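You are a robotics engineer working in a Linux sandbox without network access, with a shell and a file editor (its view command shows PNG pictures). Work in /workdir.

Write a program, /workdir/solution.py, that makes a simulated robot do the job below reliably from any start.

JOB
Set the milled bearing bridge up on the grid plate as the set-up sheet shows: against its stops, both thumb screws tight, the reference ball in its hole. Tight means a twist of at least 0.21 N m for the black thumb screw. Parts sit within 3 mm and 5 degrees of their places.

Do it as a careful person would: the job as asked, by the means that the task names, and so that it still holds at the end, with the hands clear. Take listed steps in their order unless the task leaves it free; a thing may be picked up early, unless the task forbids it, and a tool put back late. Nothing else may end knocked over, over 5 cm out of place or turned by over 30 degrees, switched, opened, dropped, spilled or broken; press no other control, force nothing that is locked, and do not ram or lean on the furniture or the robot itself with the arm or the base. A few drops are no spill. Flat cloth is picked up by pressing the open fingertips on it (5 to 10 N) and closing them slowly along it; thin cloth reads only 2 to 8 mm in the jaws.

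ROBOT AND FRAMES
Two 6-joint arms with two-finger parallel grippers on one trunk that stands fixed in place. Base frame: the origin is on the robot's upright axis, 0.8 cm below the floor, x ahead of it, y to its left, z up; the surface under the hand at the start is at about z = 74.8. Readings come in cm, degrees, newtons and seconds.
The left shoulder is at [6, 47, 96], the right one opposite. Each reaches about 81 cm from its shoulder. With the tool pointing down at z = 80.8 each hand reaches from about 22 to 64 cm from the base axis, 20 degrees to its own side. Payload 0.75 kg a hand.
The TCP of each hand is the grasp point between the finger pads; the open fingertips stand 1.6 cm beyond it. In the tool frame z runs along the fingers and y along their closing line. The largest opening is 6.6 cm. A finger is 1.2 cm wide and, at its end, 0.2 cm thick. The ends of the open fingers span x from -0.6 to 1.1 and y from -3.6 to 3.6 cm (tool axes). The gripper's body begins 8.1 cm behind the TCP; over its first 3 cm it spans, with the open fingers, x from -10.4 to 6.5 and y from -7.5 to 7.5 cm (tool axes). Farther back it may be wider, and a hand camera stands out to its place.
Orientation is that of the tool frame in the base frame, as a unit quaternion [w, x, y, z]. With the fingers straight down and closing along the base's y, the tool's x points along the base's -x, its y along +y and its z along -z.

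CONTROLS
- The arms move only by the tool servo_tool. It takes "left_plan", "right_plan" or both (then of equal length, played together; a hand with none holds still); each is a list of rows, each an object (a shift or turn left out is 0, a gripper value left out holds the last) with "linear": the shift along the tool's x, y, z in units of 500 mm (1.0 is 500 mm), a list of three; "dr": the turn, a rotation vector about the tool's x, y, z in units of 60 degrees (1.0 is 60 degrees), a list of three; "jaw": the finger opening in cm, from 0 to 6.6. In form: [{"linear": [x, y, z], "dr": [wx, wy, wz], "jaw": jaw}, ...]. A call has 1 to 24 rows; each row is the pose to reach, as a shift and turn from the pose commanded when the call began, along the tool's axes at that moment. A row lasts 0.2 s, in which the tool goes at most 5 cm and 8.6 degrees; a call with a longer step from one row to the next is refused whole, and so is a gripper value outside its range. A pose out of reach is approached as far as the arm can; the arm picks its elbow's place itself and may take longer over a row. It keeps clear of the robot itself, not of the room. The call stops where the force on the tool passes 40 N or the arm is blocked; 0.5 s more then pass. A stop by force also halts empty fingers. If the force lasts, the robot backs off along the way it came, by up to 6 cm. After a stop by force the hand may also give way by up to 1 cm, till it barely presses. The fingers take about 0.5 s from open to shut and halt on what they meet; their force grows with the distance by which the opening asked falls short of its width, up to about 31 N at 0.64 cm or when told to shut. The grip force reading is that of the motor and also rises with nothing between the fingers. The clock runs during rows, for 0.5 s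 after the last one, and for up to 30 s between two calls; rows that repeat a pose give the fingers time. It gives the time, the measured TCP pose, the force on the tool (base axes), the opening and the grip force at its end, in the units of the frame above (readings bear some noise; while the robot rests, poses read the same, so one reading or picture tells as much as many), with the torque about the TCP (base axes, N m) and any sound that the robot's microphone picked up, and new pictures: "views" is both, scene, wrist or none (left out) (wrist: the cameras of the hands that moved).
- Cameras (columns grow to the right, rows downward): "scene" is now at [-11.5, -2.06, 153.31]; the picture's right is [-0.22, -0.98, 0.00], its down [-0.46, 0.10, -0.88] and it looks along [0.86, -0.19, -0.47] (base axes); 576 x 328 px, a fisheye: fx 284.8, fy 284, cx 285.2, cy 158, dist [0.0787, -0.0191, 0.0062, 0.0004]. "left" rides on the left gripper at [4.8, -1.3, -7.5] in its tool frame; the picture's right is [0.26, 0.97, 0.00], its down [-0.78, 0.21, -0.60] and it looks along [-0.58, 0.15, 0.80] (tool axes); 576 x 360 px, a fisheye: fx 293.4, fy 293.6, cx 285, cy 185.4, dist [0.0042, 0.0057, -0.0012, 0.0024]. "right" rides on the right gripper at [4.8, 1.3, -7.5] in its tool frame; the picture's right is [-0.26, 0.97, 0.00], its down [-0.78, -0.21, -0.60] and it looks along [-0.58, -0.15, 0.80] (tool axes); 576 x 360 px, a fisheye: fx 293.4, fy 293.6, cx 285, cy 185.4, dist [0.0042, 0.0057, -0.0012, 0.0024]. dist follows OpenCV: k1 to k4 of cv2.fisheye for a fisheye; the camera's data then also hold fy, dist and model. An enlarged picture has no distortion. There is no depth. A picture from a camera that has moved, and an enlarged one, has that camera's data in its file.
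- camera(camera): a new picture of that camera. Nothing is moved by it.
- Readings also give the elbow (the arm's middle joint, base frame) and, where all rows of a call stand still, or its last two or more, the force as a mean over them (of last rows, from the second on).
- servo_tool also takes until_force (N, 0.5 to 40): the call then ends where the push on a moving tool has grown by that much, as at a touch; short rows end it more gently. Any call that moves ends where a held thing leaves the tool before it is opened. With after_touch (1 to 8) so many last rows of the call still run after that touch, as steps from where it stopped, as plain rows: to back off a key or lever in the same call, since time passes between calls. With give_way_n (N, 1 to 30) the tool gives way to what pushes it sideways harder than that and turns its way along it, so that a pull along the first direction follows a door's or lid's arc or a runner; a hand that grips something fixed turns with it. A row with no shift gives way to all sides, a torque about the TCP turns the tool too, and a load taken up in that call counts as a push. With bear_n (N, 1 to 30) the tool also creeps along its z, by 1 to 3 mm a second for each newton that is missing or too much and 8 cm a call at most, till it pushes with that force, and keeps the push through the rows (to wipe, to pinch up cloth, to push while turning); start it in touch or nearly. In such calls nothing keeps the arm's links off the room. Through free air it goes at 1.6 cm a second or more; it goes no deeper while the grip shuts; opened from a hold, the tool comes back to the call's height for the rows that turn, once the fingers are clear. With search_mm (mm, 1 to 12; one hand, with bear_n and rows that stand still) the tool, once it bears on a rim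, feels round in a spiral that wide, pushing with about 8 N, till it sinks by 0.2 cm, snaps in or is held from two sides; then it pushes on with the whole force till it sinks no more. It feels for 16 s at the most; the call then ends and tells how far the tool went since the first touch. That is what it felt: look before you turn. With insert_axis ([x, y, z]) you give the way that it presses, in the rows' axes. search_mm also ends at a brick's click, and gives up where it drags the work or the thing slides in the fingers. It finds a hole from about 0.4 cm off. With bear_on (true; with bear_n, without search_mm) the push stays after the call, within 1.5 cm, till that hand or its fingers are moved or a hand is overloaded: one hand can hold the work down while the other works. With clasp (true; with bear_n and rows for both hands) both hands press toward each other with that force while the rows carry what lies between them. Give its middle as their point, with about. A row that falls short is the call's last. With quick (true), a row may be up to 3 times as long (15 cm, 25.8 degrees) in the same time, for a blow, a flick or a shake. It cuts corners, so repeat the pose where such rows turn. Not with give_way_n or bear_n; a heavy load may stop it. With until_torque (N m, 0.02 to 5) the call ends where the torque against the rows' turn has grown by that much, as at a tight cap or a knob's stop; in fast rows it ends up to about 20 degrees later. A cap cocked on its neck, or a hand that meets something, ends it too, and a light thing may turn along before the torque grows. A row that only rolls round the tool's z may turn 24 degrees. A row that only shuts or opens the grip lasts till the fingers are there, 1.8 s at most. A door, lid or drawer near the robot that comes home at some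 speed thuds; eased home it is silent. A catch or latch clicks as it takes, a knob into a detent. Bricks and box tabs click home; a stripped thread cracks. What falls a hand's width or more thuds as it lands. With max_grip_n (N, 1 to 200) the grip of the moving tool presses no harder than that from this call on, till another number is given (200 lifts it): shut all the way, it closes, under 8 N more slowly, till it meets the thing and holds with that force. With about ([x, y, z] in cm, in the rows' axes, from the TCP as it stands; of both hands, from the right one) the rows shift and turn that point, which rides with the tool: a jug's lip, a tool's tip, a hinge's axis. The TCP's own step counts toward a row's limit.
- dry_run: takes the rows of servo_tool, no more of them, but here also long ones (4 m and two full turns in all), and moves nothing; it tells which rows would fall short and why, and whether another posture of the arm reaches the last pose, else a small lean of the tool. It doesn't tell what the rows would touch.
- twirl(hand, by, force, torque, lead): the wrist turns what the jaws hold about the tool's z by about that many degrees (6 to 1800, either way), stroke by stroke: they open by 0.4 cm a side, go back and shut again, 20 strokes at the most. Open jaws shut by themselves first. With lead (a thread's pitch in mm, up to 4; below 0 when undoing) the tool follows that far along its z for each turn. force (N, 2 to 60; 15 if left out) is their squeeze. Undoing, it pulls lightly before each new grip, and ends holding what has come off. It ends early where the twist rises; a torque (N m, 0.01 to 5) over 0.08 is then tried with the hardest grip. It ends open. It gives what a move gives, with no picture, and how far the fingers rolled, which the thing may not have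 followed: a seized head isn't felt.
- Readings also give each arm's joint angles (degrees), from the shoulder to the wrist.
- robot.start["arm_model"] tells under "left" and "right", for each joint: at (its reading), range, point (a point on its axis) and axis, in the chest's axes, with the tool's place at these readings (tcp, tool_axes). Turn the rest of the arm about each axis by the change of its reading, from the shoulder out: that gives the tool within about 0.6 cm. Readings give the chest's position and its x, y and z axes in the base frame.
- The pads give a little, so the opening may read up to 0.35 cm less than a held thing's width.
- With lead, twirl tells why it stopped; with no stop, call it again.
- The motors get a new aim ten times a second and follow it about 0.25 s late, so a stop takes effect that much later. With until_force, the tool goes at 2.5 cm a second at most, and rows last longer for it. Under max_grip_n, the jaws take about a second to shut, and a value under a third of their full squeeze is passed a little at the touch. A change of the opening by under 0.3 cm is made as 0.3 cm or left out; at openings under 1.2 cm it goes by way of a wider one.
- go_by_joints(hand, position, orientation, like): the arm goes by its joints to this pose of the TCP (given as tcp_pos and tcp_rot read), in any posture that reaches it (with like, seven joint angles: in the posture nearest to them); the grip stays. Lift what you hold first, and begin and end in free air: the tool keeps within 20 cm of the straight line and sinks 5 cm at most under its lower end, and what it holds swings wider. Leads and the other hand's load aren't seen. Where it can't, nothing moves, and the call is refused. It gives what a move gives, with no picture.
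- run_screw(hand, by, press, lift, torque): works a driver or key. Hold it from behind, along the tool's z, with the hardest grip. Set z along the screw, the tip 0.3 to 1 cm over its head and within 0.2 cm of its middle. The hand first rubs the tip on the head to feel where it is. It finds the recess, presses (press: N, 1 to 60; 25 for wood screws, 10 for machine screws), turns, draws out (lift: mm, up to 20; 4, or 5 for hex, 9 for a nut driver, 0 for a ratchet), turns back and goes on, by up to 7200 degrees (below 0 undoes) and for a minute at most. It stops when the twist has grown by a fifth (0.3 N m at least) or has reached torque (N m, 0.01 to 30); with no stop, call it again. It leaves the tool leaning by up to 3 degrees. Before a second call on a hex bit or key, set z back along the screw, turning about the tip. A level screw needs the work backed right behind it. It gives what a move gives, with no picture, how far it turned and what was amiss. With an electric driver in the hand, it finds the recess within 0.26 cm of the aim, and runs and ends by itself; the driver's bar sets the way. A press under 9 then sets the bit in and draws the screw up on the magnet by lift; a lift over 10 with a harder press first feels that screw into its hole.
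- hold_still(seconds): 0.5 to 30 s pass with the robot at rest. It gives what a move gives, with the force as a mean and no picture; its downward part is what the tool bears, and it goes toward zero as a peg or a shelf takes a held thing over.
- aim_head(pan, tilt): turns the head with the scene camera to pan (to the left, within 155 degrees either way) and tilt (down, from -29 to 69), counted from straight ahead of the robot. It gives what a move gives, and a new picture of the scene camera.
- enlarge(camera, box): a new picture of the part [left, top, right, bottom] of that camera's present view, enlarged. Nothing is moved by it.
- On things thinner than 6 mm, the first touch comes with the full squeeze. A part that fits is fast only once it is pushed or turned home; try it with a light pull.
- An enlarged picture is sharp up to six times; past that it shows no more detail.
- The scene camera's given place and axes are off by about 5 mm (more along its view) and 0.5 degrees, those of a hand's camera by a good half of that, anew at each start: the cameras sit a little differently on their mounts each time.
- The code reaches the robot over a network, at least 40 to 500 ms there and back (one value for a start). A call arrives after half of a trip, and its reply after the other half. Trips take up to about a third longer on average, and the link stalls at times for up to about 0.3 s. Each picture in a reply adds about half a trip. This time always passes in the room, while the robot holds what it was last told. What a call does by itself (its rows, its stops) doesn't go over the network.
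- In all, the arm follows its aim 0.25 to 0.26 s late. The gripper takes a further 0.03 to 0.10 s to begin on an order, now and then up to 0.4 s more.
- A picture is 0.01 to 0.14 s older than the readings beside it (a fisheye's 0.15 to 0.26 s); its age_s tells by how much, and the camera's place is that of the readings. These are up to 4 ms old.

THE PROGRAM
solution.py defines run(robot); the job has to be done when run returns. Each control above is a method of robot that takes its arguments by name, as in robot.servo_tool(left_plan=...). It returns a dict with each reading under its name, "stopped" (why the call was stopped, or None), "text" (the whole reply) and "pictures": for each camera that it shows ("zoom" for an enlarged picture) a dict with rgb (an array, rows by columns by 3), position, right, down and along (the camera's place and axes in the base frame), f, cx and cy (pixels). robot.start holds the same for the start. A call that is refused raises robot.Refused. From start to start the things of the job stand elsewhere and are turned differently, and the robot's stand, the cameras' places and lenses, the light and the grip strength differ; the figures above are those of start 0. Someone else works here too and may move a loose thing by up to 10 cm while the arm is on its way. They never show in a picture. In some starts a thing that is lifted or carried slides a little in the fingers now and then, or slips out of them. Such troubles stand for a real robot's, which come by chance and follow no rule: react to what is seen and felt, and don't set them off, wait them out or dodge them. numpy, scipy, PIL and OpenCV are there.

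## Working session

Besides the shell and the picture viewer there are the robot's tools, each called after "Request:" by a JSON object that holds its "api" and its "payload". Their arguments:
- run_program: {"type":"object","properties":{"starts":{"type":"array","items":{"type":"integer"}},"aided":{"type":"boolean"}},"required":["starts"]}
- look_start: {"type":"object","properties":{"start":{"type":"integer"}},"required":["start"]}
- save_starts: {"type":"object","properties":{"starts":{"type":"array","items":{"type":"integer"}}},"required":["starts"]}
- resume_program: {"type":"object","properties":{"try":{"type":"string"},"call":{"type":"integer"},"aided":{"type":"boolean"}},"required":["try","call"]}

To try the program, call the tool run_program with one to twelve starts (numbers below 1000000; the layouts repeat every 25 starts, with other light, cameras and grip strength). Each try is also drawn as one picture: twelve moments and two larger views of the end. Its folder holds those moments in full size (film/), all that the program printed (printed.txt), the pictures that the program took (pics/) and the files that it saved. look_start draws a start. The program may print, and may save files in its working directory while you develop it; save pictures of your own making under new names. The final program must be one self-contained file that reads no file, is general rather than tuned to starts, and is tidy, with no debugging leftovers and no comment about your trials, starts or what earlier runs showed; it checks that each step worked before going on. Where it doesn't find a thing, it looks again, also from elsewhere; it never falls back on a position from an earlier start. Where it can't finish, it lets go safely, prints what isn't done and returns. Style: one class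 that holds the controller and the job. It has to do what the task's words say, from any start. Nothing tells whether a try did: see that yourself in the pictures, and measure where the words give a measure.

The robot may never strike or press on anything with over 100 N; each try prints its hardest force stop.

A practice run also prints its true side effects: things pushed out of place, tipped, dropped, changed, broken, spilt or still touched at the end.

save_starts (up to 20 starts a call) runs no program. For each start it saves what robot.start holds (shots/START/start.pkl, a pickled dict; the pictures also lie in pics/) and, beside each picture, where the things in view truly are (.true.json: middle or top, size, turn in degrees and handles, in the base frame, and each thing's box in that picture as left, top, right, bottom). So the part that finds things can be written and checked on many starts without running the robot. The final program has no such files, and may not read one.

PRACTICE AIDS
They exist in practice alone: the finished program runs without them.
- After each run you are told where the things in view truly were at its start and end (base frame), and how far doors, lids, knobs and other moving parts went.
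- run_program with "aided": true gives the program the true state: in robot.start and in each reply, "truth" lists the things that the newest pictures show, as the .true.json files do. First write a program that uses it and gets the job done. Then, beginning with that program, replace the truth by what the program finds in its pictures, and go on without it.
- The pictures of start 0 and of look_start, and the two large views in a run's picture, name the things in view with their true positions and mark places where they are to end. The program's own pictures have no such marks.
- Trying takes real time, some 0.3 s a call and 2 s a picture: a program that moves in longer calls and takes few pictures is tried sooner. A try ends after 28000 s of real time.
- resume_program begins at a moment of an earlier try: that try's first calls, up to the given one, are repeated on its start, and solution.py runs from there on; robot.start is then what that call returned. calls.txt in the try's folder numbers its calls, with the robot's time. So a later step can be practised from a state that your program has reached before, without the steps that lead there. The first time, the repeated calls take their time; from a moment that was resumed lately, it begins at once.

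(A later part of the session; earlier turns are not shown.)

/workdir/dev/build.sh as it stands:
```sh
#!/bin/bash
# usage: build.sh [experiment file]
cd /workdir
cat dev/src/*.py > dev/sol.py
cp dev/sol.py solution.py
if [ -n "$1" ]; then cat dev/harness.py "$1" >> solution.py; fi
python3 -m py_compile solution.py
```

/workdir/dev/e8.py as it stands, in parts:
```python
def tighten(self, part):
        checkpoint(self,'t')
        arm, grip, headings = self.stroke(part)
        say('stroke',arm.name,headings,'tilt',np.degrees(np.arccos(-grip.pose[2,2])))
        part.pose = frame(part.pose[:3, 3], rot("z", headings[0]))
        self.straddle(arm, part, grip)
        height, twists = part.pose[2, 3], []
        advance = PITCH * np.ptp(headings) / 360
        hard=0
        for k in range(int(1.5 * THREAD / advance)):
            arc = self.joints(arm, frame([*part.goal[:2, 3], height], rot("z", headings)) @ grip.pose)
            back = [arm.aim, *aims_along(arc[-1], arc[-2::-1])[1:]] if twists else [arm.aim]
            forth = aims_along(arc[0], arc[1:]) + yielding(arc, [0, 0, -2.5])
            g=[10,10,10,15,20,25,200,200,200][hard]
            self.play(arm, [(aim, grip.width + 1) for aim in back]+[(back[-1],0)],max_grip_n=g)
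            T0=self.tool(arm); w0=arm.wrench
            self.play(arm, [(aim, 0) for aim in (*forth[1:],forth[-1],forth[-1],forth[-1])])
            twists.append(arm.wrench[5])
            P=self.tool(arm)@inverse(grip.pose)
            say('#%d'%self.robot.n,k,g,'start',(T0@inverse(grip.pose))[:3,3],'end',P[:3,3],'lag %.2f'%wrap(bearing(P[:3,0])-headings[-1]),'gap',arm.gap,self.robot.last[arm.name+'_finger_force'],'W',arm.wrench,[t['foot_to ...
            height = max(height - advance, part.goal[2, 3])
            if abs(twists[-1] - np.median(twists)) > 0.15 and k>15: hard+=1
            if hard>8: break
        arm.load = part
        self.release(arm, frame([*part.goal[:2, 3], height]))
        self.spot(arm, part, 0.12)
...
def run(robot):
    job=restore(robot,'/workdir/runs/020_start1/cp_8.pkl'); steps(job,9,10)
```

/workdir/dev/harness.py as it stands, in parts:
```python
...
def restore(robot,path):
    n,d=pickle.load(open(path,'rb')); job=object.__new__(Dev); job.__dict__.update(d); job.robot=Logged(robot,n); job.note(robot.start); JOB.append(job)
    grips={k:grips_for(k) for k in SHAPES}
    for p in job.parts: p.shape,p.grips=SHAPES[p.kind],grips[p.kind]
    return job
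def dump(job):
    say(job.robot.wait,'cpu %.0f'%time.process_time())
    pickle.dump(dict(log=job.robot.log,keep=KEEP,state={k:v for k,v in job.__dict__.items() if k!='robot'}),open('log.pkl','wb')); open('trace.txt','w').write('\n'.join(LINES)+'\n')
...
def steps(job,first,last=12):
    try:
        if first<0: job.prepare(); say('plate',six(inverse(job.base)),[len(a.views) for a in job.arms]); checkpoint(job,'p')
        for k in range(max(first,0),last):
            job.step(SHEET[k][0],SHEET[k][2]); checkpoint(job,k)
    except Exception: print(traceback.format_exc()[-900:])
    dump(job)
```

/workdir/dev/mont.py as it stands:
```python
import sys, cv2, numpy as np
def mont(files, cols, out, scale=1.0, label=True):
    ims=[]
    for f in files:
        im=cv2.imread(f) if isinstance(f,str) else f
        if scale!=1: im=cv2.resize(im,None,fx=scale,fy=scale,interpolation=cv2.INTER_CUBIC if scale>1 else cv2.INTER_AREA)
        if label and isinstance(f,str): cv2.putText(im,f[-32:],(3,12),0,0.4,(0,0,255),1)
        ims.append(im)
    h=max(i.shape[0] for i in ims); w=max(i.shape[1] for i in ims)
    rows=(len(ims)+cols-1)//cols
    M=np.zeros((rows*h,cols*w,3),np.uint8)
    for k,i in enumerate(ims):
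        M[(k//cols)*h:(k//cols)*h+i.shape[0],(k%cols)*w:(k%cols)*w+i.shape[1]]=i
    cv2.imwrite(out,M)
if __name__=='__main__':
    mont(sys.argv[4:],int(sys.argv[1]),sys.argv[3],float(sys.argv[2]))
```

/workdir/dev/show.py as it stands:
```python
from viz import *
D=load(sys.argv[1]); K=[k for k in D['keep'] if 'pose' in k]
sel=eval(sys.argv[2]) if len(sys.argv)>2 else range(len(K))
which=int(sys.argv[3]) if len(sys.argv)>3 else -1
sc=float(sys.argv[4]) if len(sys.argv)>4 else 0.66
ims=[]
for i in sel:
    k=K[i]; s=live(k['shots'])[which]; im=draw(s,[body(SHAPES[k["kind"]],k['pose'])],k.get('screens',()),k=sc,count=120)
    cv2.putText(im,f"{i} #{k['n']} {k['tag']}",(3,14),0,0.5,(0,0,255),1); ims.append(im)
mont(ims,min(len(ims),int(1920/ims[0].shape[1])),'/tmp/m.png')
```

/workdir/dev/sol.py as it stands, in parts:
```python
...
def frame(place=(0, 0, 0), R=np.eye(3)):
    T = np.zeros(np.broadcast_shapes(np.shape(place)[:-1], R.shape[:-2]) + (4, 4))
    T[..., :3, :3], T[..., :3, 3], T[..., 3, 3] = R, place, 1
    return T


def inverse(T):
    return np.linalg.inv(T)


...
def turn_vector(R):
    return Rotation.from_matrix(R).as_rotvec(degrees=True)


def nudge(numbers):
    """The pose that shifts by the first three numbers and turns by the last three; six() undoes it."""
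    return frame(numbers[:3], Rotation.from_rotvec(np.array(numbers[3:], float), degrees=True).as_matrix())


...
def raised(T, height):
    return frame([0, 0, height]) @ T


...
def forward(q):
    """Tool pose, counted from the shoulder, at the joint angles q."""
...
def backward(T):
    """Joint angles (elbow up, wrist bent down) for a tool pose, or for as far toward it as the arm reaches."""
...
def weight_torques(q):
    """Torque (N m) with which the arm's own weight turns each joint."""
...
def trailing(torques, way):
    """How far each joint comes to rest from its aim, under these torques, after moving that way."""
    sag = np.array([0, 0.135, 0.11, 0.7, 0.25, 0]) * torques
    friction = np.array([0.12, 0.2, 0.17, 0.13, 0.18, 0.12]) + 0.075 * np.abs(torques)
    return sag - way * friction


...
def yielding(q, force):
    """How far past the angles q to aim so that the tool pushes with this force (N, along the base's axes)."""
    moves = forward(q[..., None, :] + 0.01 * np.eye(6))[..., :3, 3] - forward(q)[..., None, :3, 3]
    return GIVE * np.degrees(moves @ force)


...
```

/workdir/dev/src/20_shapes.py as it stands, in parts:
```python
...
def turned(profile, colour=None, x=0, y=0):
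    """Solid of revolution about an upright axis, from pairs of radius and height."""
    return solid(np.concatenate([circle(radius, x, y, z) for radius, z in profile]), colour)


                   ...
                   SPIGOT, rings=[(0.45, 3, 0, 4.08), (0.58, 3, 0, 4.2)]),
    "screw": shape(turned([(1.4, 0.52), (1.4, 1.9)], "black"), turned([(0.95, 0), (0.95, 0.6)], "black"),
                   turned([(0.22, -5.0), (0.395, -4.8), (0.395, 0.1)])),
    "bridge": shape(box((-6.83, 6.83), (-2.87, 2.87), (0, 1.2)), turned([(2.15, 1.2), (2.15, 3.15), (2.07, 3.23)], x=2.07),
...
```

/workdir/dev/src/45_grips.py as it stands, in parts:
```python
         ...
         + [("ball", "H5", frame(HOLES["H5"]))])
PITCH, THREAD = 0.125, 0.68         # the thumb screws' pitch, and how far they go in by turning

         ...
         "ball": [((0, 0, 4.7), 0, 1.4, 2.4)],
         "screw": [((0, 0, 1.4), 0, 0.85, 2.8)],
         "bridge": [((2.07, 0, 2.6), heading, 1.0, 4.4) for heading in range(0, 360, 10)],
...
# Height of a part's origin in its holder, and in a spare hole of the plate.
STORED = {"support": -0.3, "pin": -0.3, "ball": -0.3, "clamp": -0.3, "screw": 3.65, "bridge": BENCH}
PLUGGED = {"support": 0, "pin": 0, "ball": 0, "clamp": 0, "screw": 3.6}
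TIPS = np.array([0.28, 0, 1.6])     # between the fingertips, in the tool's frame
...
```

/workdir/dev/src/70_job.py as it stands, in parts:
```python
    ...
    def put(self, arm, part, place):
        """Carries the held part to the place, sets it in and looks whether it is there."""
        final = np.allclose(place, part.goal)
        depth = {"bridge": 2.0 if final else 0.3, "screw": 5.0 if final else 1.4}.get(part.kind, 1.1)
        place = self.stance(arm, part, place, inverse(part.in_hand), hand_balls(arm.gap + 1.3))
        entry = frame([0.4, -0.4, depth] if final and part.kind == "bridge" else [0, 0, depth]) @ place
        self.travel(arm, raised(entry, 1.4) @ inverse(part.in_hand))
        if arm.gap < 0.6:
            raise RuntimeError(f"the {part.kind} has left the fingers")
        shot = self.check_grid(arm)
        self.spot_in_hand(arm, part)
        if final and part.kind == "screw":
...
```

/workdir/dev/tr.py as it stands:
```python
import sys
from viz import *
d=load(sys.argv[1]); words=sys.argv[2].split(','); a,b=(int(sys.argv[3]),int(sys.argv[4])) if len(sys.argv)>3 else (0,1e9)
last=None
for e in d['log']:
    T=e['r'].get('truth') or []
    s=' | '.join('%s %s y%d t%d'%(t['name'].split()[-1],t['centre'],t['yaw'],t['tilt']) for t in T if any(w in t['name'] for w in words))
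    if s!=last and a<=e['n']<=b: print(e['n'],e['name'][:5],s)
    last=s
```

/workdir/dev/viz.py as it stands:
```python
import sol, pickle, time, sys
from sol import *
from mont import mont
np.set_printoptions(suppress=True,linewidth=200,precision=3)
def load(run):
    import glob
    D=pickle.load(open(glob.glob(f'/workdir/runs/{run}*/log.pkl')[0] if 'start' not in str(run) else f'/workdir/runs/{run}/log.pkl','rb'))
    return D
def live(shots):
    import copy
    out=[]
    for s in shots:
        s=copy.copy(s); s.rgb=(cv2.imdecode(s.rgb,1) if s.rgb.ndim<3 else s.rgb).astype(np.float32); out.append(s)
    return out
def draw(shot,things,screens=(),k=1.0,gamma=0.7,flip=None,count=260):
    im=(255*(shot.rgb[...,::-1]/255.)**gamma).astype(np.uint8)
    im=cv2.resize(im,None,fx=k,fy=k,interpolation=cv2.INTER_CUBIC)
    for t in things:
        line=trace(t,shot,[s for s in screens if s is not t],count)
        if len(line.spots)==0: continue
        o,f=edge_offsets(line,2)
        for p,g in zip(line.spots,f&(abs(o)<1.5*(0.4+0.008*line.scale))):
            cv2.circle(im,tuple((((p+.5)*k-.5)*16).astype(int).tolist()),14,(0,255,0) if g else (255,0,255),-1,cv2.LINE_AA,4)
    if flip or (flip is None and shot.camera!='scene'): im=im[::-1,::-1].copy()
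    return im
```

```bash
cd /workdir && cat > dev/an13.py <<'E'
import sys
from viz import *
d=load(sys.argv[1]); n=sys.argv[2]; a,b=int(sys.argv[3]),int(sys.argv[4])
arm={x.name:x for x in d['state']['arms']}[n]
aim=frame(arm.shoulder)@forward(arm.aim); L=[]
for e in d['log'][::-1]:
    kw=e['kw']; r=e['r']
    if e['name']=='go_by_joints' and kw['hand']==n: break
    if n+'_plan' not in kw: continue
    rows=kw[n+'_plan']; row=rows[-1]
    if a<=e['n']<=b and len(rows)>2 and rows[-1]==rows[-2]:
        w,*xyz=r[n+'_tcp_rot']; T=frame(r[n+'_tcp_pos'],Rotation.from_quat([*xyz,w]).as_matrix())
        q=backward(frame(-arm.shoulder)@T); qa=backward(frame(-arm.shoulder)@aim)
        F=forward(q+0.01*np.eye(6)); F0=forward(q)
        J=np.c_[(F[:,:3,3]-F0[:3,3])/100,np.radians(turn_vector(F[:,:3,:3]@F0[:3,:3].T))]/np.radians(0.01)
        W=np.r_[r[n+'_wrist_force'],r[n+'_ft_torque']]
        L.append((e['n'],(q-qa-trailing(weight_torques(q),0)),J@W,W))
    aim=aim@inverse(nudge(np.r_[np.array(row['linear'])*50,np.array(row['dr'])*60]))
np.set_printoptions(precision=2)
for l in L[::-1]: print(*l)
E
python3 dev/an13.py 021_start1 left 300 400
```

```text
308 [-0.17 -1.79  0.38 -0.59 -0.7   0.09] [-1.9  -1.8   1.6  -0.13  2.47  0.09] [-14.4    8.2    5.6    0.03  -0.32   0.09]
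310 [-0.1  -1.25 -0.16 -0.43 -0.09  0.14] [-2.06 -0.57  3.23  0.04  3.52  0.08] [-19.3   11.9    4.9   -0.05  -0.4    0.14]
312 [-0.1  -1.3   0.17 -0.58 -0.54  0.36] [-2.05 -0.24  3.12  0.11  3.25  0.1 ] [-17.7   10.6    4.1    0.03  -0.38   0.12]
314 [-0.14 -1.08 -0.49 -0.1   0.19 -0.38] [-2.11 -1.44  2.97 -0.08  3.72  0.07] [-20.3   12.7    6.6   -0.06  -0.33   0.11]
316 [-0.11 -1.23  0.04 -0.26 -0.27 -0.18] [-1.91  0.51  4.15  0.24  3.94  0.04] [-20.3   13.     3.8    0.05  -0.32   0.15]
318 [-0.2  -1.41 -0.04 -0.06 -0.21 -0.43] [-1.09 -1.05  3.05  0.16  3.5   0.03] [-18.7   13.3    5.8   -0.05  -0.32   0.15]
320 [-0.2  -1.56  0.46 -0.23 -0.74 -0.16] [-1.92 -0.8   2.85 -0.01  3.21  0.04] [-17.7   10.8    5.    -0.02  -0.33   0.15]
322 [-0.11 -1.41  0.13 -0.34 -0.37  0.01] [-1.81 -0.55  2.98  0.1   3.24  0.1 ] [-17.7   11.1    4.6   -0.02  -0.38   0.11]
324 [-0.21 -1.73  0.87 -0.24 -1.09  0.03] [-1.86 -1.08  2.61  0.05  3.07  0.11] [-17.2   10.6    5.3    0.01  -0.39   0.1 ]
326 [-0.15 -1.42  0.23 -0.26 -0.47  0.16] [-2.41 -0.99  2.65 -0.11  3.13  0.06] [-17.8    9.9    5.2   -0.01  -0.38   0.15]
328 [-0.14 -1.55  0.46 -0.36 -0.62 -0.16] [-1.71 -1.42  2.79 -0.    3.41  0.04] [-18.9   12.2    6.3   -0.05  -0.35   0.16]
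330 [-0.16 -1.7   0.82 -0.39 -1.02  0.13] [-1.61 -0.43  3.08  0.14  3.21  0.04] [-17.5   11.2    4.5    0.01  -0.35   0.17]
332 [-0.1  -1.64  0.68 -0.35 -0.64  0.33] [-1.67 -0.52  3.31  0.12  3.51  0.04] [-18.8   12.2    5.    -0.01  -0.33   0.15]
334 [-0.25 -1.25  0.03  0.22 -0.39 -0.57] [-1.43 -0.12  3.49  0.26  3.52  0.1 ] [-18.6   12.6    4.4    0.    -0.38   0.11]
336 [-0.19 -1.5   0.56 -0.12 -0.83 -0.24] [-2.04 -1.37  2.66 -0.03  3.28  0.09] [-18.4   11.2    6.1   -0.01  -0.38   0.12]
338 [-0.16 -1.48  0.45 -0.27 -0.64  0.06] [-2.25 -0.58  3.03 -0.03  3.29  0.04] [-18.3   10.6    4.8   -0.02  -0.37   0.17]
340 [-0.2  -1.54  0.58 -0.35 -0.93  0.14] [-1.3  -0.52  2.7   0.19  2.83  0.08] [-15.9   10.5    4.2   -0.02  -0.43   0.16]
342 [-0.15 -1.38  0.2  -0.32 -0.5  -0.13] [-2.02 -0.47  3.01  0.05  3.2   0.09] [-17.9   10.8    4.5   -0.05  -0.42   0.14]
344 [-0.21 -1.59  0.73 -0.29 -1.02  0.32] [-2.32  0.32  3.5   0.1   3.34  0.09] [-18.1   10.4    3.4    0.01  -0.38   0.12]
346 [-0.04 -1.18  0.17 -0.34 -0.23  0.22] [-2.07  0.55  3.59  0.2   3.34  0.1 ] [-17.8   10.6    3.1    0.04  -0.39   0.12]
348 [-0.19 -1.66  0.99 -0.21 -1.2  -0.22] [-1.54 -0.85  2.6   0.    2.9   0.01] [-16.3   10.3    4.9   -0.07  -0.33   0.18]
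350 [-0.1  -1.39  0.77 -0.45 -0.94 -0.08] [-1.68  0.38  3.69  0.22  3.42  0.03] [-18.3   11.7    3.6   -0.01  -0.37   0.18]
352 [-0.1  -1.45  1.06 -0.39 -1.18  0.  ] [-1.69  0.32  3.65  0.21  3.39  0.04] [-18.2   11.6    3.7   -0.02  -0.37   0.17]
354 [-0.07 -1.26  0.55 -0.21 -0.59 -0.66] [-1.15  0.09  3.52  0.09  3.38 -0.07] [-17.9   12.3    4.1   -0.17  -0.26   0.22]
356 [-0.07 -1.25  0.63 -0.18 -0.6  -0.22] [-1.13  0.6   3.77  0.3   3.36 -0.02] [-17.6   12.1    3.3   -0.02  -0.33   0.22]
358 [-0.09 -1.19  0.39 -0.14 -0.42 -0.76] [-2.07  0.23  3.67  0.1   3.53  0.03] [-19.    11.5    4.    -0.02  -0.36   0.18]
360 [-0.13 -1.21  0.61  0.11 -0.68 -0.88] [-1.44  0.53  3.86  0.24  3.51 -0.03] [-18.5   12.2    3.6   -0.01  -0.34   0.23]
362 [-0.2  -1.38  1.12 -0.25 -1.46 -0.73] [-2.01  0.06  3.41  0.05  3.32 -0.01] [-17.9   10.7    4.1    0.    -0.29   0.18]
364 [-0.05 -1.39  1.01 -0.28 -0.91 -0.63] [-1.66  1.31  4.2   0.26  3.49 -0.05] [-18.1   11.4    2.3    0.01  -0.3    0.24]
366 [-0.16 -1.27  0.67 -0.01 -0.82 -1.09] [-1.63  0.66  4.21  0.24  3.84 -0.03] [-19.8   13.     3.8    0.01  -0.28   0.2 ]
368 [-0.16 -1.09  0.53 -0.3  -1.01 -0.66] [-1.78 -0.62  3.13  0.01  3.36 -0.05] [-18.4   11.5    5.3   -0.02  -0.3    0.23]
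370 [-0.14 -1.27  0.74 -0.08 -0.85 -0.85] [-1.83  0.1   3.58  0.1   3.45 -0.05] [-18.6   11.5    4.2    0.    -0.33   0.25]
372 [-0.19 -1.52  1.12  0.13 -1.15 -0.89] [-1.63  0.47  3.86  0.16  3.53 -0.05] [-18.7   12.     3.7   -0.04  -0.31   0.23]
374 [-0.07 -1.3   0.61 -0.05 -0.5  -0.64] [-1.32  0.96  4.02  0.37  3.47  0.02] [-18.    12.1    2.8    0.02  -0.36   0.19]
376 [-0.15 -1.16  0.47 -0.13 -0.75 -0.55] [-1.49  1.4   4.34  0.32  3.6  -0.06] [-18.5   12.1    2.3    0.02  -0.31   0.25]
378 [-0.13 -0.98  0.12  0.06 -0.27 -0.84] [-1.63  0.94  4.16  0.26  3.67 -0.01] [-19.1   12.4    3.1   -0.01  -0.34   0.21]
380 [-0.15 -1.05  0.24 -0.26 -0.58 -0.39] [-2.24  0.67  3.89  0.11  3.55 -0.  ] [-19.1   11.2    3.3   -0.01  -0.37   0.22]
382 [-0.2  -1.14  0.48  0.04 -0.86 -0.82] [-1.69  0.28  3.88  0.17  3.69 -0.  ] [-19.4   12.6    4.2   -0.03  -0.31   0.18]
384 [-0.16 -1.23  0.77 -0.24 -1.06 -0.4 ] [-1.8   0.76  4.22  0.2   3.83  0.01] [-19.7   12.7    3.6   -0.03  -0.27   0.15]
386 [-0.13 -1.06  0.35 -0.1  -0.59 -0.5 ] [-1.65  0.39  3.76  0.19  3.54  0.05] [-18.6   12.1    3.8   -0.05  -0.33   0.13]
388 [-0.23 -1.13  0.49  0.31 -0.79 -0.71] [-1.29  0.32  3.61  0.21  3.39  0.  ] [-17.7   12.     3.8   -0.05  -0.29   0.16]
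```

```bash
cd /workdir && python3 - <<'E'
p='dev/src/20_shapes.py'; s=open(p).read()
s=s.replace("""turned([(1.4, 0.52), (1.4, 1.9)], "black"), turned([(0.95, 0), (0.95, 0.6)], "black"),
                   turned([(0.22, -5.0), (0.395, -4.8), (0.395, 0.1)])""","""turned([(1.4, 0.76), (1.4, 2.14)], "black"), turned([(0.95, 0), (0.95, 0.8)], "black"),
                   turned([(0.22, -4.76), (0.395, -4.56), (0.395, 0.1)])""")
open(p,'w').write(s)
p='dev/src/45_grips.py'; s=open(p).read()
s=s.replace("0.125, 0.68 ","0.125, 0.46 ").replace('"screw": [((0, 0, 1.4), 0, 0.85, 2.8)]','"screw": [((0, 0, 1.6), 0, 0.9, 2.8)]').replace('"screw": 3.65','"screw": 3.41').replace('"screw": 3.6}','"screw": 3.36}')
open(p,'w').write(s)
p='dev/src/70_job.py'; s=open(p).read()
s=s.replace('"screw": 5.0 if final','"screw": 4.76 if final')
open(p,'w').write(s)
p='dev/e8.py'; s=open(p).read()
s=s.replace("yielding(arc, [0, 0, -2.5])","yielding(arc, [0, 0, -2.0 if k<3 else 0])").replace("g=[10,10,10,15,20,25,200,200,200][hard]","g=200").replace("int(1.5 * THREAD / advance)","30").replace("hard>8","hard>6").replace("[t['foot_top_z'] for t","[(t['foot_top_z'][0],t['yaw']) for t").replace("if 'screw' in t['name']]","if 'screw' in t['name']][:1]")
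s=s.replace("; steps(job,9,10)","\n    for p in job.parts:\n        if p.kind=='screw': p.pose=raised(p.pose,-0.24)\n    steps(job,9,10)")
open(p,'w').write(s)
E
bash dev/build.sh dev/e8.py
```

```text
(no output)
```

Request:
{"api": "resume_program", "payload": {"try": "runs/020_start1", "call": 280, "aided": true}}

```text
start 1: the program ran to its end; ended at 1091 s after 124 calls; force stops 0; side effects: none; picture: runs/023_start1/film.png
truly, at the start (base frame, cm): blue support middle [49.4, 29.9, 75.6], turned -83.0 degrees; red stop pin middle [49.9, 25.8, 76.6], turned -83.0 degrees; blue support middle [50.5, 21.6, 75.6], turned -83.0 degrees; red stop pin middle [54.2, 30.5, 76.6], turned -83.0 degrees; blue support middle [54.7, 26.4, 75.6], turned -83.0 degrees; red stop pin middle [55.2, 22.2, 76.6], turned -83.0 degrees; reference ball middle [55.7, 18.0, 77.6], turned -83.0 degrees; milled bearing bridge middle [47.7, -35.0, 75.0], turned -89.0 degrees; yellow clamp middle [60.3, -26.6, 76.7], turned -83.0 degrees; yellow clamp middle [65.6, -25.9, 76.7], turned -83.0 degrees; black thumb screw middle [61.7, -37.8, 77.5], turned -83.0 degrees; black thumb screw middle [67.0, -37.2, 77.5], turned -83.0 degrees; set-up sheet middle [76.9, 23.3, 86.6], turned -83.0 degrees
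truly, at the end (base frame, cm): red stop pin middle [59.4, 1.7, 76.8], turned 161.0 degrees; red stop pin middle [53.1, 3.9, 76.8], turned -150.0 degrees; blue support middle [53.8, -2.1, 75.8], turned -128.0 degrees; red stop pin middle [60.7, -7.2, 76.9], turned -61.0 degrees; reference ball middle [55.7, 18.0, 77.6], turned -83.0 degrees; milled bearing bridge middle [56.3, -3.0, 79.3], turned -77.0 degrees; yellow clamp middle [55.9, 5.0, 76.9], turned -83.0 degrees; yellow clamp middle [58.1, -11.6, 77.4], turned 97.0 degrees; black thumb screw middle [56.1, 4.3, 78.3], turned -171.0 degrees; black thumb screw middle [67.0, -37.2, 77.5], turned -83.0 degrees; set-up sheet middle [76.9, 23.3, 86.6], turned -83.0 degrees; leaflet middle [84.5, -24.0, 86.6], turned -73.0 degrees
Trying again, as the screw did not enter its clamp.
Trying again, as the screw did not enter its clamp.
```

```bash
cd /workdir && cut -c1-230 runs/$(ls runs | tail -1)/trace.txt
```

```text
#280 ROUTE screw right tilt 45 width 2.8 cost 0.8 [34.9  0.2  3.4  0.   0.   0.3] -> [-7.5  0.   4.2  0.   0.   0. ]
   fit[0] spot screw pose [35.01  0.27  3.39] d [ 0.1   0.02 -0.01] [-1.  -1.2 -0.5] merit 0.77
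  #283 settle [ 0.04 -0.07 -0.17] turn [-0.1 -0.2  0.5] q [  -4.   48.   70.   47.   64. -107.] gap 4.2 F [ -3. -10.  -1.]
  #284 sink [-0.02  0.07  0.23] gap 4.2 F [-1. -4. -1.]
  #285 jaws 0 [ 0.  0. -0.] gap 2.64 F [-2. -7.  0.]
   grid None shift [0. 0. 0.]
   fit[1] hand screw pose [-7.36  0.12 10.59] d [0.03 0.06 0.02] [0.7 0.1 0.2] merit 0.79
   fit[2] hand clamp pose [-10.41   0.02   0.02] d [0. 0. 0.] [0. 0. 0.] merit 0.00
  #291 settle [ 0.06 -0.02 -0.01] turn [ 0.   0.1 -0.1] q [46. 56. 46. -1. 33. -4.] gap 2.64 F [-0.  0. -1.]
  #292 sink [-0.18  0.04  0.42] gap 2.64 F [-16.  19.  -1.]
  #294 sink [-0.16  0.12  0.07] gap 2.64 F [-10.  12.  -3.]
  #295 jaws 3.9 [ 0.02 -0.01 -0.05] gap 3.93 F [-11.  15.  -2.]
   fit[3] spot screw pose [-7.57  0.24  4.8 ] d [-0.05  0.17  0.14] [-2.7 -0.9 -0.4] merit 0.36
   fit[4] spot screw pose [-7.76  0.67  4.84] d [-0.24  0.57  0.19] [-4.3 -1.  -2.2] merit 0.51
   fit[5] spot screw pose [-7.9   0.87  4.52] d [-0.1   0.12 -0.31] [-3.8 -1.7  0.8] merit 0.62
#297 ROUTE screw left tilt 38 width 2.8 cost 0.4 [ -7.9   0.9   4.5  -7.4   7.5 128.3] -> [-7.5  0.   4.2  0.   0.   0. ]
   fit[6] spot screw pose [-7.68  0.75  4.54] d [ 0.22 -0.15  0.02] [-1.2  0.2 -0.7] merit 0.57
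   fit[7] spot screw pose [-7.52  0.99  4.3 ] d [ 0.41  0.09 -0.21] [-0.9 -1.6 -2.8] merit 0.65
   fit[8] spot screw pose [-7.49  1.03  4.28] d [ 0.04  0.04 -0.03] [ 0.1 -0.1  0.5] merit 0.63
  #303 settle [ 0.05  0.01 -0.1 ] turn [-0.2  0.1 -0.2] q [-36.  50.  59. -15.  37.   8.] gap 4.23 F [-1. -2. -2.]
  #304 sink [-0.03  0.01 -0.01] gap 4.23 F [ 7.  8. -2.]
  #305 jaws 0 [-0.02 -0.01  0.05] gap 2.64 F [-4. -5.  1.]
   grid None shift [0. 0. 0.]
   fit[9] hand screw pose [-7.68 -0.   10.57] d [-0.01  0.01  0.23] [ 0.1 -0.5 -0.1] merit 0.71
   fit[10] hand clamp pose [-10.55  -0.07  -0.03] d [-0.06  0.01 -0.02] [ 0.1 -0.2  2.2] merit 0.79
  #311 settle [-0.18  0.07  0.05] [-0.08  0.09 -0.01] turn [-0.1 -0.1 -0.3] q [-44.  46.  63.  20.  39. -32.] gap 2.64 F [-7. -5. -2.]
  #312 sink [0.23 0.23 1.36] gap 2.64 F [-10.  -9.   6.]
#312 TROUBLE RuntimeError: the screw did not enter its clamp
   grid None shift [0. 0. 0.]
   fit[11] hand screw pose [-7.7  -0.16 10.34] d [-0.23 -0.26  0.08] [-3.1  2.5 -0.1] merit 0.73
   fit[12] hand clamp pose [-10.55  -0.04  -0.02] d [0.01 0.05 0.01] [-0.1 -0.   0.6] merit 0.90
  #321 settle [-0.13  0.19  0.14] [-0.12  0.04  0.01] [ 0.08 -0.17 -0.05] [ 0.06  0.04 -0.12] turn [ 0.  -0.1  0. ] q [-42.  44.  69.  13.  28. -18.] gap 2.64 F [ 3.  1. -1.]
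  #322 sink [0.32 0.17 1.41] gap 2.64 F [1. 2. 4.]
#322 TROUBLE RuntimeError: the screw did not enter its clamp
   grid (4, 0.01) shift [0. 0. 0.]
   fit[13] hand screw pose [-7.75 -0.12 10.68] d [-0.36 -0.17  0.09] [-1.9  5.8 -0. ] merit 0.79
   fit[14] hand clamp pose [-10.55  -0.04  -0.02] d [-0. -0. -0.] [0. 0. 0.] merit 0.80
  #330 settle [ 0.26 -0.03 -0.04] [-0.18 -0.07  0.03] [-0.03  0.09 -0.14] turn [-0.   0.1 -0.1] q [-33.  44.  71. -49.  29.  67.] gap 2.64 F [ 5.  6. -2.]
  #331 sink [ 0.01 -0.04 -0.02] gap 2.64 F [-2. -3. -3.]
  #333 sink [ 0.03 -0.1   0.07] gap 2.64 F [-3. -0.  1.]
  #334 jaws 3.9 [-0.03  0.06 -0.02] gap 3.93 F [-1. -1. -2.]
   fit[15] spot screw pose [-7.4   0.02  4.63] d [ 0.08  0.01 -0.03] [-0.6  0.9 -0.2] merit 0.65
   fit[16] spot screw pose [-7.29  0.09  4.57] d [ 0.2   0.07 -0.09] [-0.6  0.1  1.4] merit 0.65
   fit[17] spot screw pose [-7.31  0.08  4.58] d [ 0.11  0.06 -0.05] [-0.  -0.6  0.8] merit 0.63
CHECKPOINT t call 336 t 862.6
stroke left [77.54 70.54 63.54 56.54 49.54 42.54 35.54 28.54 21.54 14.54  7.54] tilt 29.999999999999993
   fit[18] spot screw pose [-7.48  0.13  4.5 ] d [-0.07  0.1  -0.13] [-0.3 -0.  -0.4] merit 0.68
  #340 settle [0.08 0.1  0.08] turn [-0.1 -0.  -0. ] q [-45.  57.  43.  20.  58. -45.] gap 4.23 F [ 4.  3. -1.]
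  #341 sink [-0.04  0.02  0.02] gap 4.23 F [ 3.  2. -2.]
#343 0 200 start [-7.48  0.03  4.51] end [-7.43 -0.03  4.46] lag -0.18 gap 2.67 33.6 W [-16.9   10.5    3.2    0.09  -0.42   0.16] [(75.3, 150.0)]
#345 1 200 start [-7.45  0.04  4.49] end [-7.43 -0.02  4.42] lag -0.21 gap 2.67 33.2 W [-16.5    9.6    3.4    0.06  -0.44   0.17] [(75.3, 81.0)]
#347 2 200 start [-7.46  0.08  4.45] end [-7.39 -0.02  4.41] lag -0.03 gap 2.67 33.1 W [-17.4    9.7    2.7    0.01  -0.45   0.14] [(75.3, 16.0)]
#349 3 200 start [-7.42  0.13  4.39] end [-7.37 -0.03  4.35] lag 0.03 gap 2.64 33.0 W [-10.9    5.    -0.9    0.02  -0.19   0.03] [(75.3, -49.0)]
#351 4 200 start [-7.46  0.06  4.42] end [-7.42 -0.01  4.34] lag -0.25 gap 2.64 32.8 W [-21.2   13.2    1.2    0.09  -0.46   0.13] [(75.2, -113.0)]
#353 5 200 start [-7.44  0.03  4.26] end [-7.42 -0.02  4.24] lag -0.04 gap 2.64 32.8 W [-20.8   11.8    0.    -0.06  -0.49   0.13] [(75.2, 180.0)]
#355 6 200 start [-7.45  0.01  4.42] end [-7.44 -0.02  4.37] lag -0.36 gap 2.64 33.2 W [-20.8   10.8    0.1    0.04  -0.42   0.14] [(75.2, 113.0)]
#357 7 200 start [-7.47 -0.01  4.44] end [-7.46 -0.02  4.37] lag -0.55 gap 2.64 33.0 W [-23.    16.     3.5    0.07  -0.52   0.13] [(75.2, 46.0)]
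#359 8 200 start [-7.44  0.01  4.32] end [-7.44 -0.01  4.25] lag -0.19 gap 2.64 33.0 W [-21.6   12.8    0.9    0.03  -0.51   0.1 ] [(75.1, -20.0)]
#361 9 200 start [-7.44  0.03  4.22] end [-7.44 -0.02  4.17] lag -0.12 gap 2.64 33.2 W [-19.5   11.1   -0.1    0.09  -0.44   0.14] [(75.1, -87.0)]
#363 10 200 start [-7.45  0.05  4.19] end [-7.39 -0.03  4.15] lag -0.23 gap 2.64 32.9 W [-20.4   11.9    0.4    0.08  -0.41   0.14] [(75.1, -154.0)]
#365 11 200 start [-7.45 -0.02  4.14] end [-7.5  -0.03  4.09] lag -0.30 gap 2.64 33.2 W [-21.9   13.6    0.5    0.03  -0.5    0.1 ] [(75.1, 139.0)]
#367 12 200 start [-7.46 -0.03  4.14] end [-7.47 -0.02  4.07] lag -0.48 gap 2.64 33.5 W [-23.3   14.     1.5    0.09  -0.53   0.1 ] [(75.1, 70.0)]
#369 13 200 start [-7.46  0.03  4.12] end [-7.44 -0.02  4.07] lag -0.17 gap 2.64 33.1 W [-19.5   11.2    0.6    0.07  -0.45   0.14] [(75.0, 2.0)]
#371 14 200 start [-7.43  0.03  4.2 ] end [-7.43 -0.01  4.14] lag -0.33 gap 2.64 32.9 W [-18.7   11.4    0.3   -0.03  -0.49   0.1 ] [(75.0, -65.0)]
#373 15 200 start [-7.46  0.08  4.18] end [-7.38 -0.    4.15] lag -0.01 gap 2.64 33.3 W [-20.6   12.1    1.6    0.03  -0.46   0.15] [(75.0, -135.0)]
#375 16 200 start [-7.46  0.14  4.13] end [-7.31 -0.02  4.09] lag -0.41 gap 2.64 32.8 W [-16.9   10.4   -2.    -0.13  -0.48   0.22] [(75.0, 158.0)]
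#377 17 200 start [-7.45  0.08  4.29] end [-7.35  0.    4.23] lag -0.18 gap 2.64 33.0 W [-18.6   12.4    1.1    0.06  -0.4    0.17] [(74.9, 92.0)]
#379 18 200 start [-7.44 -0.03  4.15] end [-7.45 -0.02  4.1 ] lag -0.63 gap 2.64 33.5 W [-21.9   15.1    0.6   -0.01  -0.48   0.16] [(74.9, 24.0)]
#381 19 200 start [-7.45  0.04  4.2 ] end [-7.43 -0.01  4.13] lag -0.44 gap 2.64 33.6 W [-22.2   13.4    1.     0.08  -0.5    0.18] [(74.9, -45.0)]
#383 20 200 start [-7.45  0.07  4.22] end [-7.37 -0.    4.18] lag 0.02 gap 2.64 32.8 W [-19.7   11.8    1.4    0.12  -0.48   0.17] [(74.9, -111.0)]
#385 21 200 start [-7.44  0.12  4.22] end [-7.51 -0.05  4.21] lag 0.81 gap 2.64 32.9 W [-4.    2.1   1.3   0.   -0.22  0.29] [(74.9, -155.0)]
#387 22 200 start [-7.45  0.11  4.27] end [-7.4  -0.01  4.25] lag 0.36 gap 2.64 33.4 W [-22.1   13.7    2.3    0.09  -0.42   0.28] [(74.9, -158.0)]
#389 23 200 start [-7.47  0.02  4.28] end [-7.42 -0.02  4.25] lag 0.59 gap 2.67 33.4 W [-20.7   12.9    2.2    0.06  -0.42   0.3 ] [(74.9, -161.0)]
#391 24 200 start [-7.44  0.17  4.21] end [-7.49 -0.05  4.2 ] lag 0.95 gap 2.67 33.2 W [-21.    13.2    1.4    0.01  -0.24   0.29] [(74.8, -162.0)]
#393 25 200 start [-7.44  0.12  4.22] end [-7.47 -0.05  4.23] lag 1.09 gap 2.67 33.0 W [-20.9   12.3    1.2    0.03  -0.44   0.43] [(74.8, -166.0)]
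#395 26 200 start [-7.45  0.07  4.29] end [-7.34 -0.01  4.29] lag 1.36 gap 2.64 33.3 W [-19.1   11.9    0.6    0.1   -0.3    0.33] [(74.8, -168.0)]
#397 27 200 start [-7.49  0.01  4.31] end [-7.44 -0.02  4.33] lag 0.66 gap 2.67 33.2 W [-19.    10.5    1.5   -0.03  -0.24   0.26] [(74.8, -169.0)]
#399 28 200 start [-7.45  0.13  4.29] end [-7.35 -0.03  4.31] lag 1.66 gap 2.67 33.3 W [-17.    10.3    2.1    0.05  -0.28   0.43] [(74.8, -170.0)]
#401 29 200 start [-7.43  0.2   4.23] end [-7.41 -0.04  4.25] lag 1.02 gap 2.67 32.7 W [-21.    12.5    0.6    0.06  -0.34   0.38] [(74.8, -171.0)]
  #402 jaws 4.0 [0.06 0.05 0.04] gap 3.96 F [4. 5. 3.]
   fit[19] spot screw pose [-7.42  0.02  4.06] d [ 0.05  0.   -0.14] [-0.8  1.4 -0.5] merit 0.68
CHECKPOINT 9 call 404 t 1090.6
{'servo_tool': [107, 313.5], 'enlarge': [10, 9.5], 'camera': [4, 4.1], 'go_by_joints': [3, 3.0]} cpu 4
```

```bash
cd /workdir && python3 dev/tr.py 023_start1 bridge,screw,clamp 285 346| cut -c1-170; python3 dev/show.py 023 "[1,5,8,9,10,11,12,13,15]" -1 0.8
```

```text
285 servo bridge [56.5, -2.8, 79.3] y-81 t6 | clamp [55.9, 5.0, 77.0] y-84 t1 | clamp [58.1, -11.6, 77.5] y94 t7 | screw [61.8, -37.9, 77.5] y-83 t0 | screw [67.0, -37.2,
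286 servo bridge [56.5, -2.8, 79.3] y-81 t6 | clamp [55.9, 5.0, 77.0] y-84 t1 | clamp [58.1, -11.6, 77.5] y94 t7 | screw [61.8, -37.8, 83.7] y-83 t0 | screw [67.0, -37.2,
287 servo bridge [56.5, -2.8, 79.3] y-81 t6 | clamp [55.9, 5.0, 77.0] y-84 t1 | clamp [58.1, -11.6, 77.5] y94 t7 | screw [58.5, -1.0, 85.6] y-111 t4 | screw [67.0, -37.2,
288 servo bridge [56.5, -2.8, 79.3] y-81 t6 | clamp [55.9, 5.0, 77.0] y-84 t1 | clamp [58.1, -11.6, 77.5] y94 t7 | screw [56.3, 4.1, 84.7] y-113 t1 | screw [67.0, -37.2, 
291 servo bridge [56.5, -2.8, 79.3] y-81 t6 | clamp [55.9, 5.0, 77.0] y-84 t1 | clamp [58.1, -11.6, 77.5] y94 t7 | screw [56.2, 4.1, 83.4] y-113 t1 | screw [67.0, -37.2, 
292 servo bridge [56.5, -2.8, 79.3] y-81 t5 | clamp [56.1, 5.0, 76.9] y-82 t0 | clamp [58.1, -11.6, 77.5] y95 t7 | screw [56.2, 4.3, 81.9] y-113 t1 | screw [67.0, -37.2, 
293 servo bridge [56.6, -2.8, 79.3] y-81 t4 | clamp [56.1, 5.1, 76.9] y-79 t0 | clamp [58.1, -11.6, 77.5] y95 t7 | screw [56.5, 4.5, 81.9] y-114 t5 | screw [67.0, -37.2, 
294 servo bridge [56.5, -2.8, 79.3] y-81 t6 | clamp [56.3, 5.2, 77.0] y-74 t2 | clamp [58.0, -11.6, 77.5] y97 t7 | screw [56.4, 4.6, 78.8] y-114 t9 | screw [67.0, -37.2, 
295 servo bridge [56.5, -2.8, 79.3] y-81 t6 | clamp [56.4, 5.2, 77.0] y-73 t1 | clamp [58.0, -11.6, 77.5] y97 t7 | screw [56.5, 4.5, 78.8] y-115 t10 | screw [67.0, -37.2,
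305 servo bridge [56.5, -2.8, 79.3] y-81 t6 | clamp [56.4, 5.2, 77.0] y-71 t2 | clamp [58.0, -11.6, 77.5] y97 t7 | screw [56.6, 4.6, 78.9] y-115 t11 | screw [67.0, -37.2,
306 servo bridge [56.5, -2.8, 79.3] y-81 t6 | clamp [56.0, 5.1, 77.0] y-80 t1 | clamp [58.0, -11.6, 77.5] y97 t7 | screw [56.7, 4.5, 85.1] y-115 t11 | screw [67.0, -37.2,
307 servo bridge [56.5, -2.8, 79.3] y-81 t6 | clamp [56.0, 5.1, 77.0] y-80 t1 | clamp [58.0, -11.6, 77.5] y97 t7 | screw [55.6, 4.6, 84.8] y-101 t2 | screw [67.0, -37.2, 
310 servo bridge [56.5, -2.8, 79.3] y-81 t6 | clamp [56.0, 5.1, 77.0] y-80 t1 | clamp [58.0, -11.6, 77.5] y97 t7 | screw [55.7, 4.7, 83.5] y-101 t2 | screw [67.0, -37.2, 
311 servo bridge [56.5, -2.8, 79.3] y-81 t6 | clamp [56.0, 5.1, 77.0] y-80 t1 | clamp [58.0, -11.6, 77.5] y97 t7 | screw [55.6, 4.6, 83.6] y-101 t2 | screw [67.0, -37.2, 
312 servo bridge [56.6, -2.8, 79.3] y-81 t4 | clamp [56.1, 5.1, 76.9] y-80 t1 | clamp [58.0, -11.6, 77.5] y97 t7 | screw [55.8, 4.4, 83.0] y-101 t4 | screw [67.0, -37.2, 
313 servo bridge [56.5, -2.8, 79.3] y-81 t6 | clamp [56.1, 5.1, 77.0] y-80 t1 | clamp [58.0, -11.6, 77.5] y97 t7 | screw [55.8, 4.3, 86.1] y-101 t4 | screw [67.0, -37.2, 
314 go_by bridge [56.5, -2.8, 79.3] y-81 t6 | clamp [56.1, 5.1, 77.0] y-80 t1 | clamp [58.0, -11.6, 77.5] y97 t7 | screw [55.7, 4.3, 86.0] y-101 t4 | screw [67.0, -37.2, 
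315 servo bridge [56.5, -2.8, 79.3] y-81 t6 | clamp [56.1, 5.1, 77.0] y-80 t1 | clamp [58.0, -11.6, 77.5] y97 t7 | screw [55.6, 4.6, 84.5] y-111 t5 | screw [67.0, -37.2, 
318 servo bridge [56.5, -2.8, 79.3] y-81 t6 | clamp [56.1, 5.1, 77.0] y-80 t1 | clamp [58.0, -11.6, 77.5] y97 t7 | screw [55.9, 4.6, 83.4] y-111 t1 | screw [67.0, -37.2, 
319 servo bridge [56.5, -2.8, 79.3] y-81 t6 | clamp [56.1, 5.1, 77.0] y-80 t1 | clamp [58.0, -11.6, 77.5] y97 t7 | screw [56.0, 4.6, 83.5] y-111 t1 | screw [67.0, -37.2, 
320 servo bridge [56.5, -2.8, 79.3] y-81 t6 | clamp [56.1, 5.1, 77.0] y-80 t1 | clamp [58.0, -11.6, 77.5] y97 t7 | screw [56.1, 4.3, 83.5] y-111 t1 | screw [67.0, -37.2, 
321 servo bridge [56.5, -2.8, 79.3] y-81 t6 | clamp [56.1, 5.1, 77.0] y-80 t1 | clamp [58.0, -11.6, 77.5] y97 t7 | screw [55.9, 4.4, 83.6] y-111 t1 | screw [67.0, -37.2, 
322 servo bridge [56.6, -2.8, 79.3] y-81 t4 | clamp [56.1, 5.0, 76.9] y-79 t1 | clamp [58.0, -11.6, 77.5] y97 t7 | screw [56.0, 4.2, 83.0] y-111 t4 | screw [67.0, -37.2, 
323 servo bridge [56.5, -2.8, 79.3] y-81 t6 | clamp [56.1, 5.0, 77.0] y-80 t1 | clamp [58.0, -11.6, 77.5] y97 t7 | screw [56.0, 4.2, 86.0] y-111 t5 | screw [67.0, -37.2, 
324 go_by bridge [56.5, -2.8, 79.3] y-81 t6 | clamp [56.1, 5.0, 77.0] y-80 t1 | clamp [58.0, -11.6, 77.5] y97 t7 | screw [56.0, 4.1, 86.1] y-111 t4 | screw [67.0, -37.2, 
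325 servo bridge [56.5, -2.8, 79.3] y-81 t6 | clamp [56.1, 5.0, 77.0] y-80 t1 | clamp [58.0, -11.6, 77.5] y97 t7 | screw [55.9, 4.6, 84.8] y-141 t6 | screw [67.0, -37.2, 
328 servo bridge [56.5, -2.8, 79.3] y-81 t6 | clamp [56.1, 5.0, 77.0] y-80 t1 | clamp [58.0, -11.6, 77.5] y97 t7 | screw [56.0, 4.3, 83.5] y-141 t0 | screw [67.0, -37.2, 
329 servo bridge [56.5, -2.8, 79.3] y-81 t6 | clamp [56.1, 5.0, 77.0] y-80 t1 | clamp [58.0, -11.6, 77.5] y97 t7 | screw [56.4, 4.4, 83.4] y-141 t0 | screw [67.0, -37.2, 
330 servo bridge [56.5, -2.8, 79.3] y-81 t6 | clamp [56.1, 5.0, 77.0] y-80 t1 | clamp [58.0, -11.6, 77.5] y97 t7 | screw [56.2, 4.5, 83.6] y-141 t0 | screw [67.0, -37.2, 
331 servo bridge [56.5, -2.8, 79.3] y-81 t6 | clamp [56.0, 5.1, 77.0] y-80 t1 | clamp [58.0, -11.6, 77.4] y97 t7 | screw [56.1, 4.5, 81.5] y-140 t0 | screw [67.0, -37.2, 
332 servo bridge [56.5, -2.8, 79.3] y-81 t6 | clamp [56.0, 5.1, 77.0] y-82 t1 | clamp [58.0, -11.6, 77.4] y97 t7 | screw [56.1, 4.4, 79.3] y-140 t0 | screw [67.0, -37.2, 
333 servo bridge [56.2, -3.1, 79.3] y-78 t5 | clamp [55.9, 5.0, 77.0] y-83 t1 | clamp [58.0, -11.6, 77.5] y97 t7 | screw [56.1, 4.3, 78.8] y-141 t0 | screw [67.0, -37.2, 
343 servo bridge [56.2, -3.1, 79.3] y-78 t5 | clamp [55.9, 5.0, 77.0] y-83 t1 | clamp [58.0, -11.6, 77.5] y97 t7 | screw [56.1, 4.3, 78.8] y150 t0 | screw [67.0, -37.2, 7
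344 servo bridge [56.2, -3.1, 79.3] y-78 t5 | clamp [55.9, 5.0, 77.0] y-83 t1 | clamp [58.0, -11.6, 77.5] y97 t7 | screw [56.1, 4.3, 78.8] y151 t0 | screw [67.0, -37.2, 7
345 servo bridge [56.2, -3.1, 79.3] y-78 t5 | clamp [55.9, 5.0, 77.0] y-83 t1 | clamp [58.0, -11.6, 77.5] y97 t7 | screw [56.1, 4.3, 78.8] y81 t0 | screw [67.0, -37.2, 77
346 servo bridge [56.2, -3.1, 79.3] y-78 t5 | clamp [55.9, 5.0, 77.0] y-83 t1 | clamp [58.0, -11.6, 77.5] y97 t7 | screw [56.1, 4.3, 78.8] y87 t0 | screw [67.0, -37.2, 77
```

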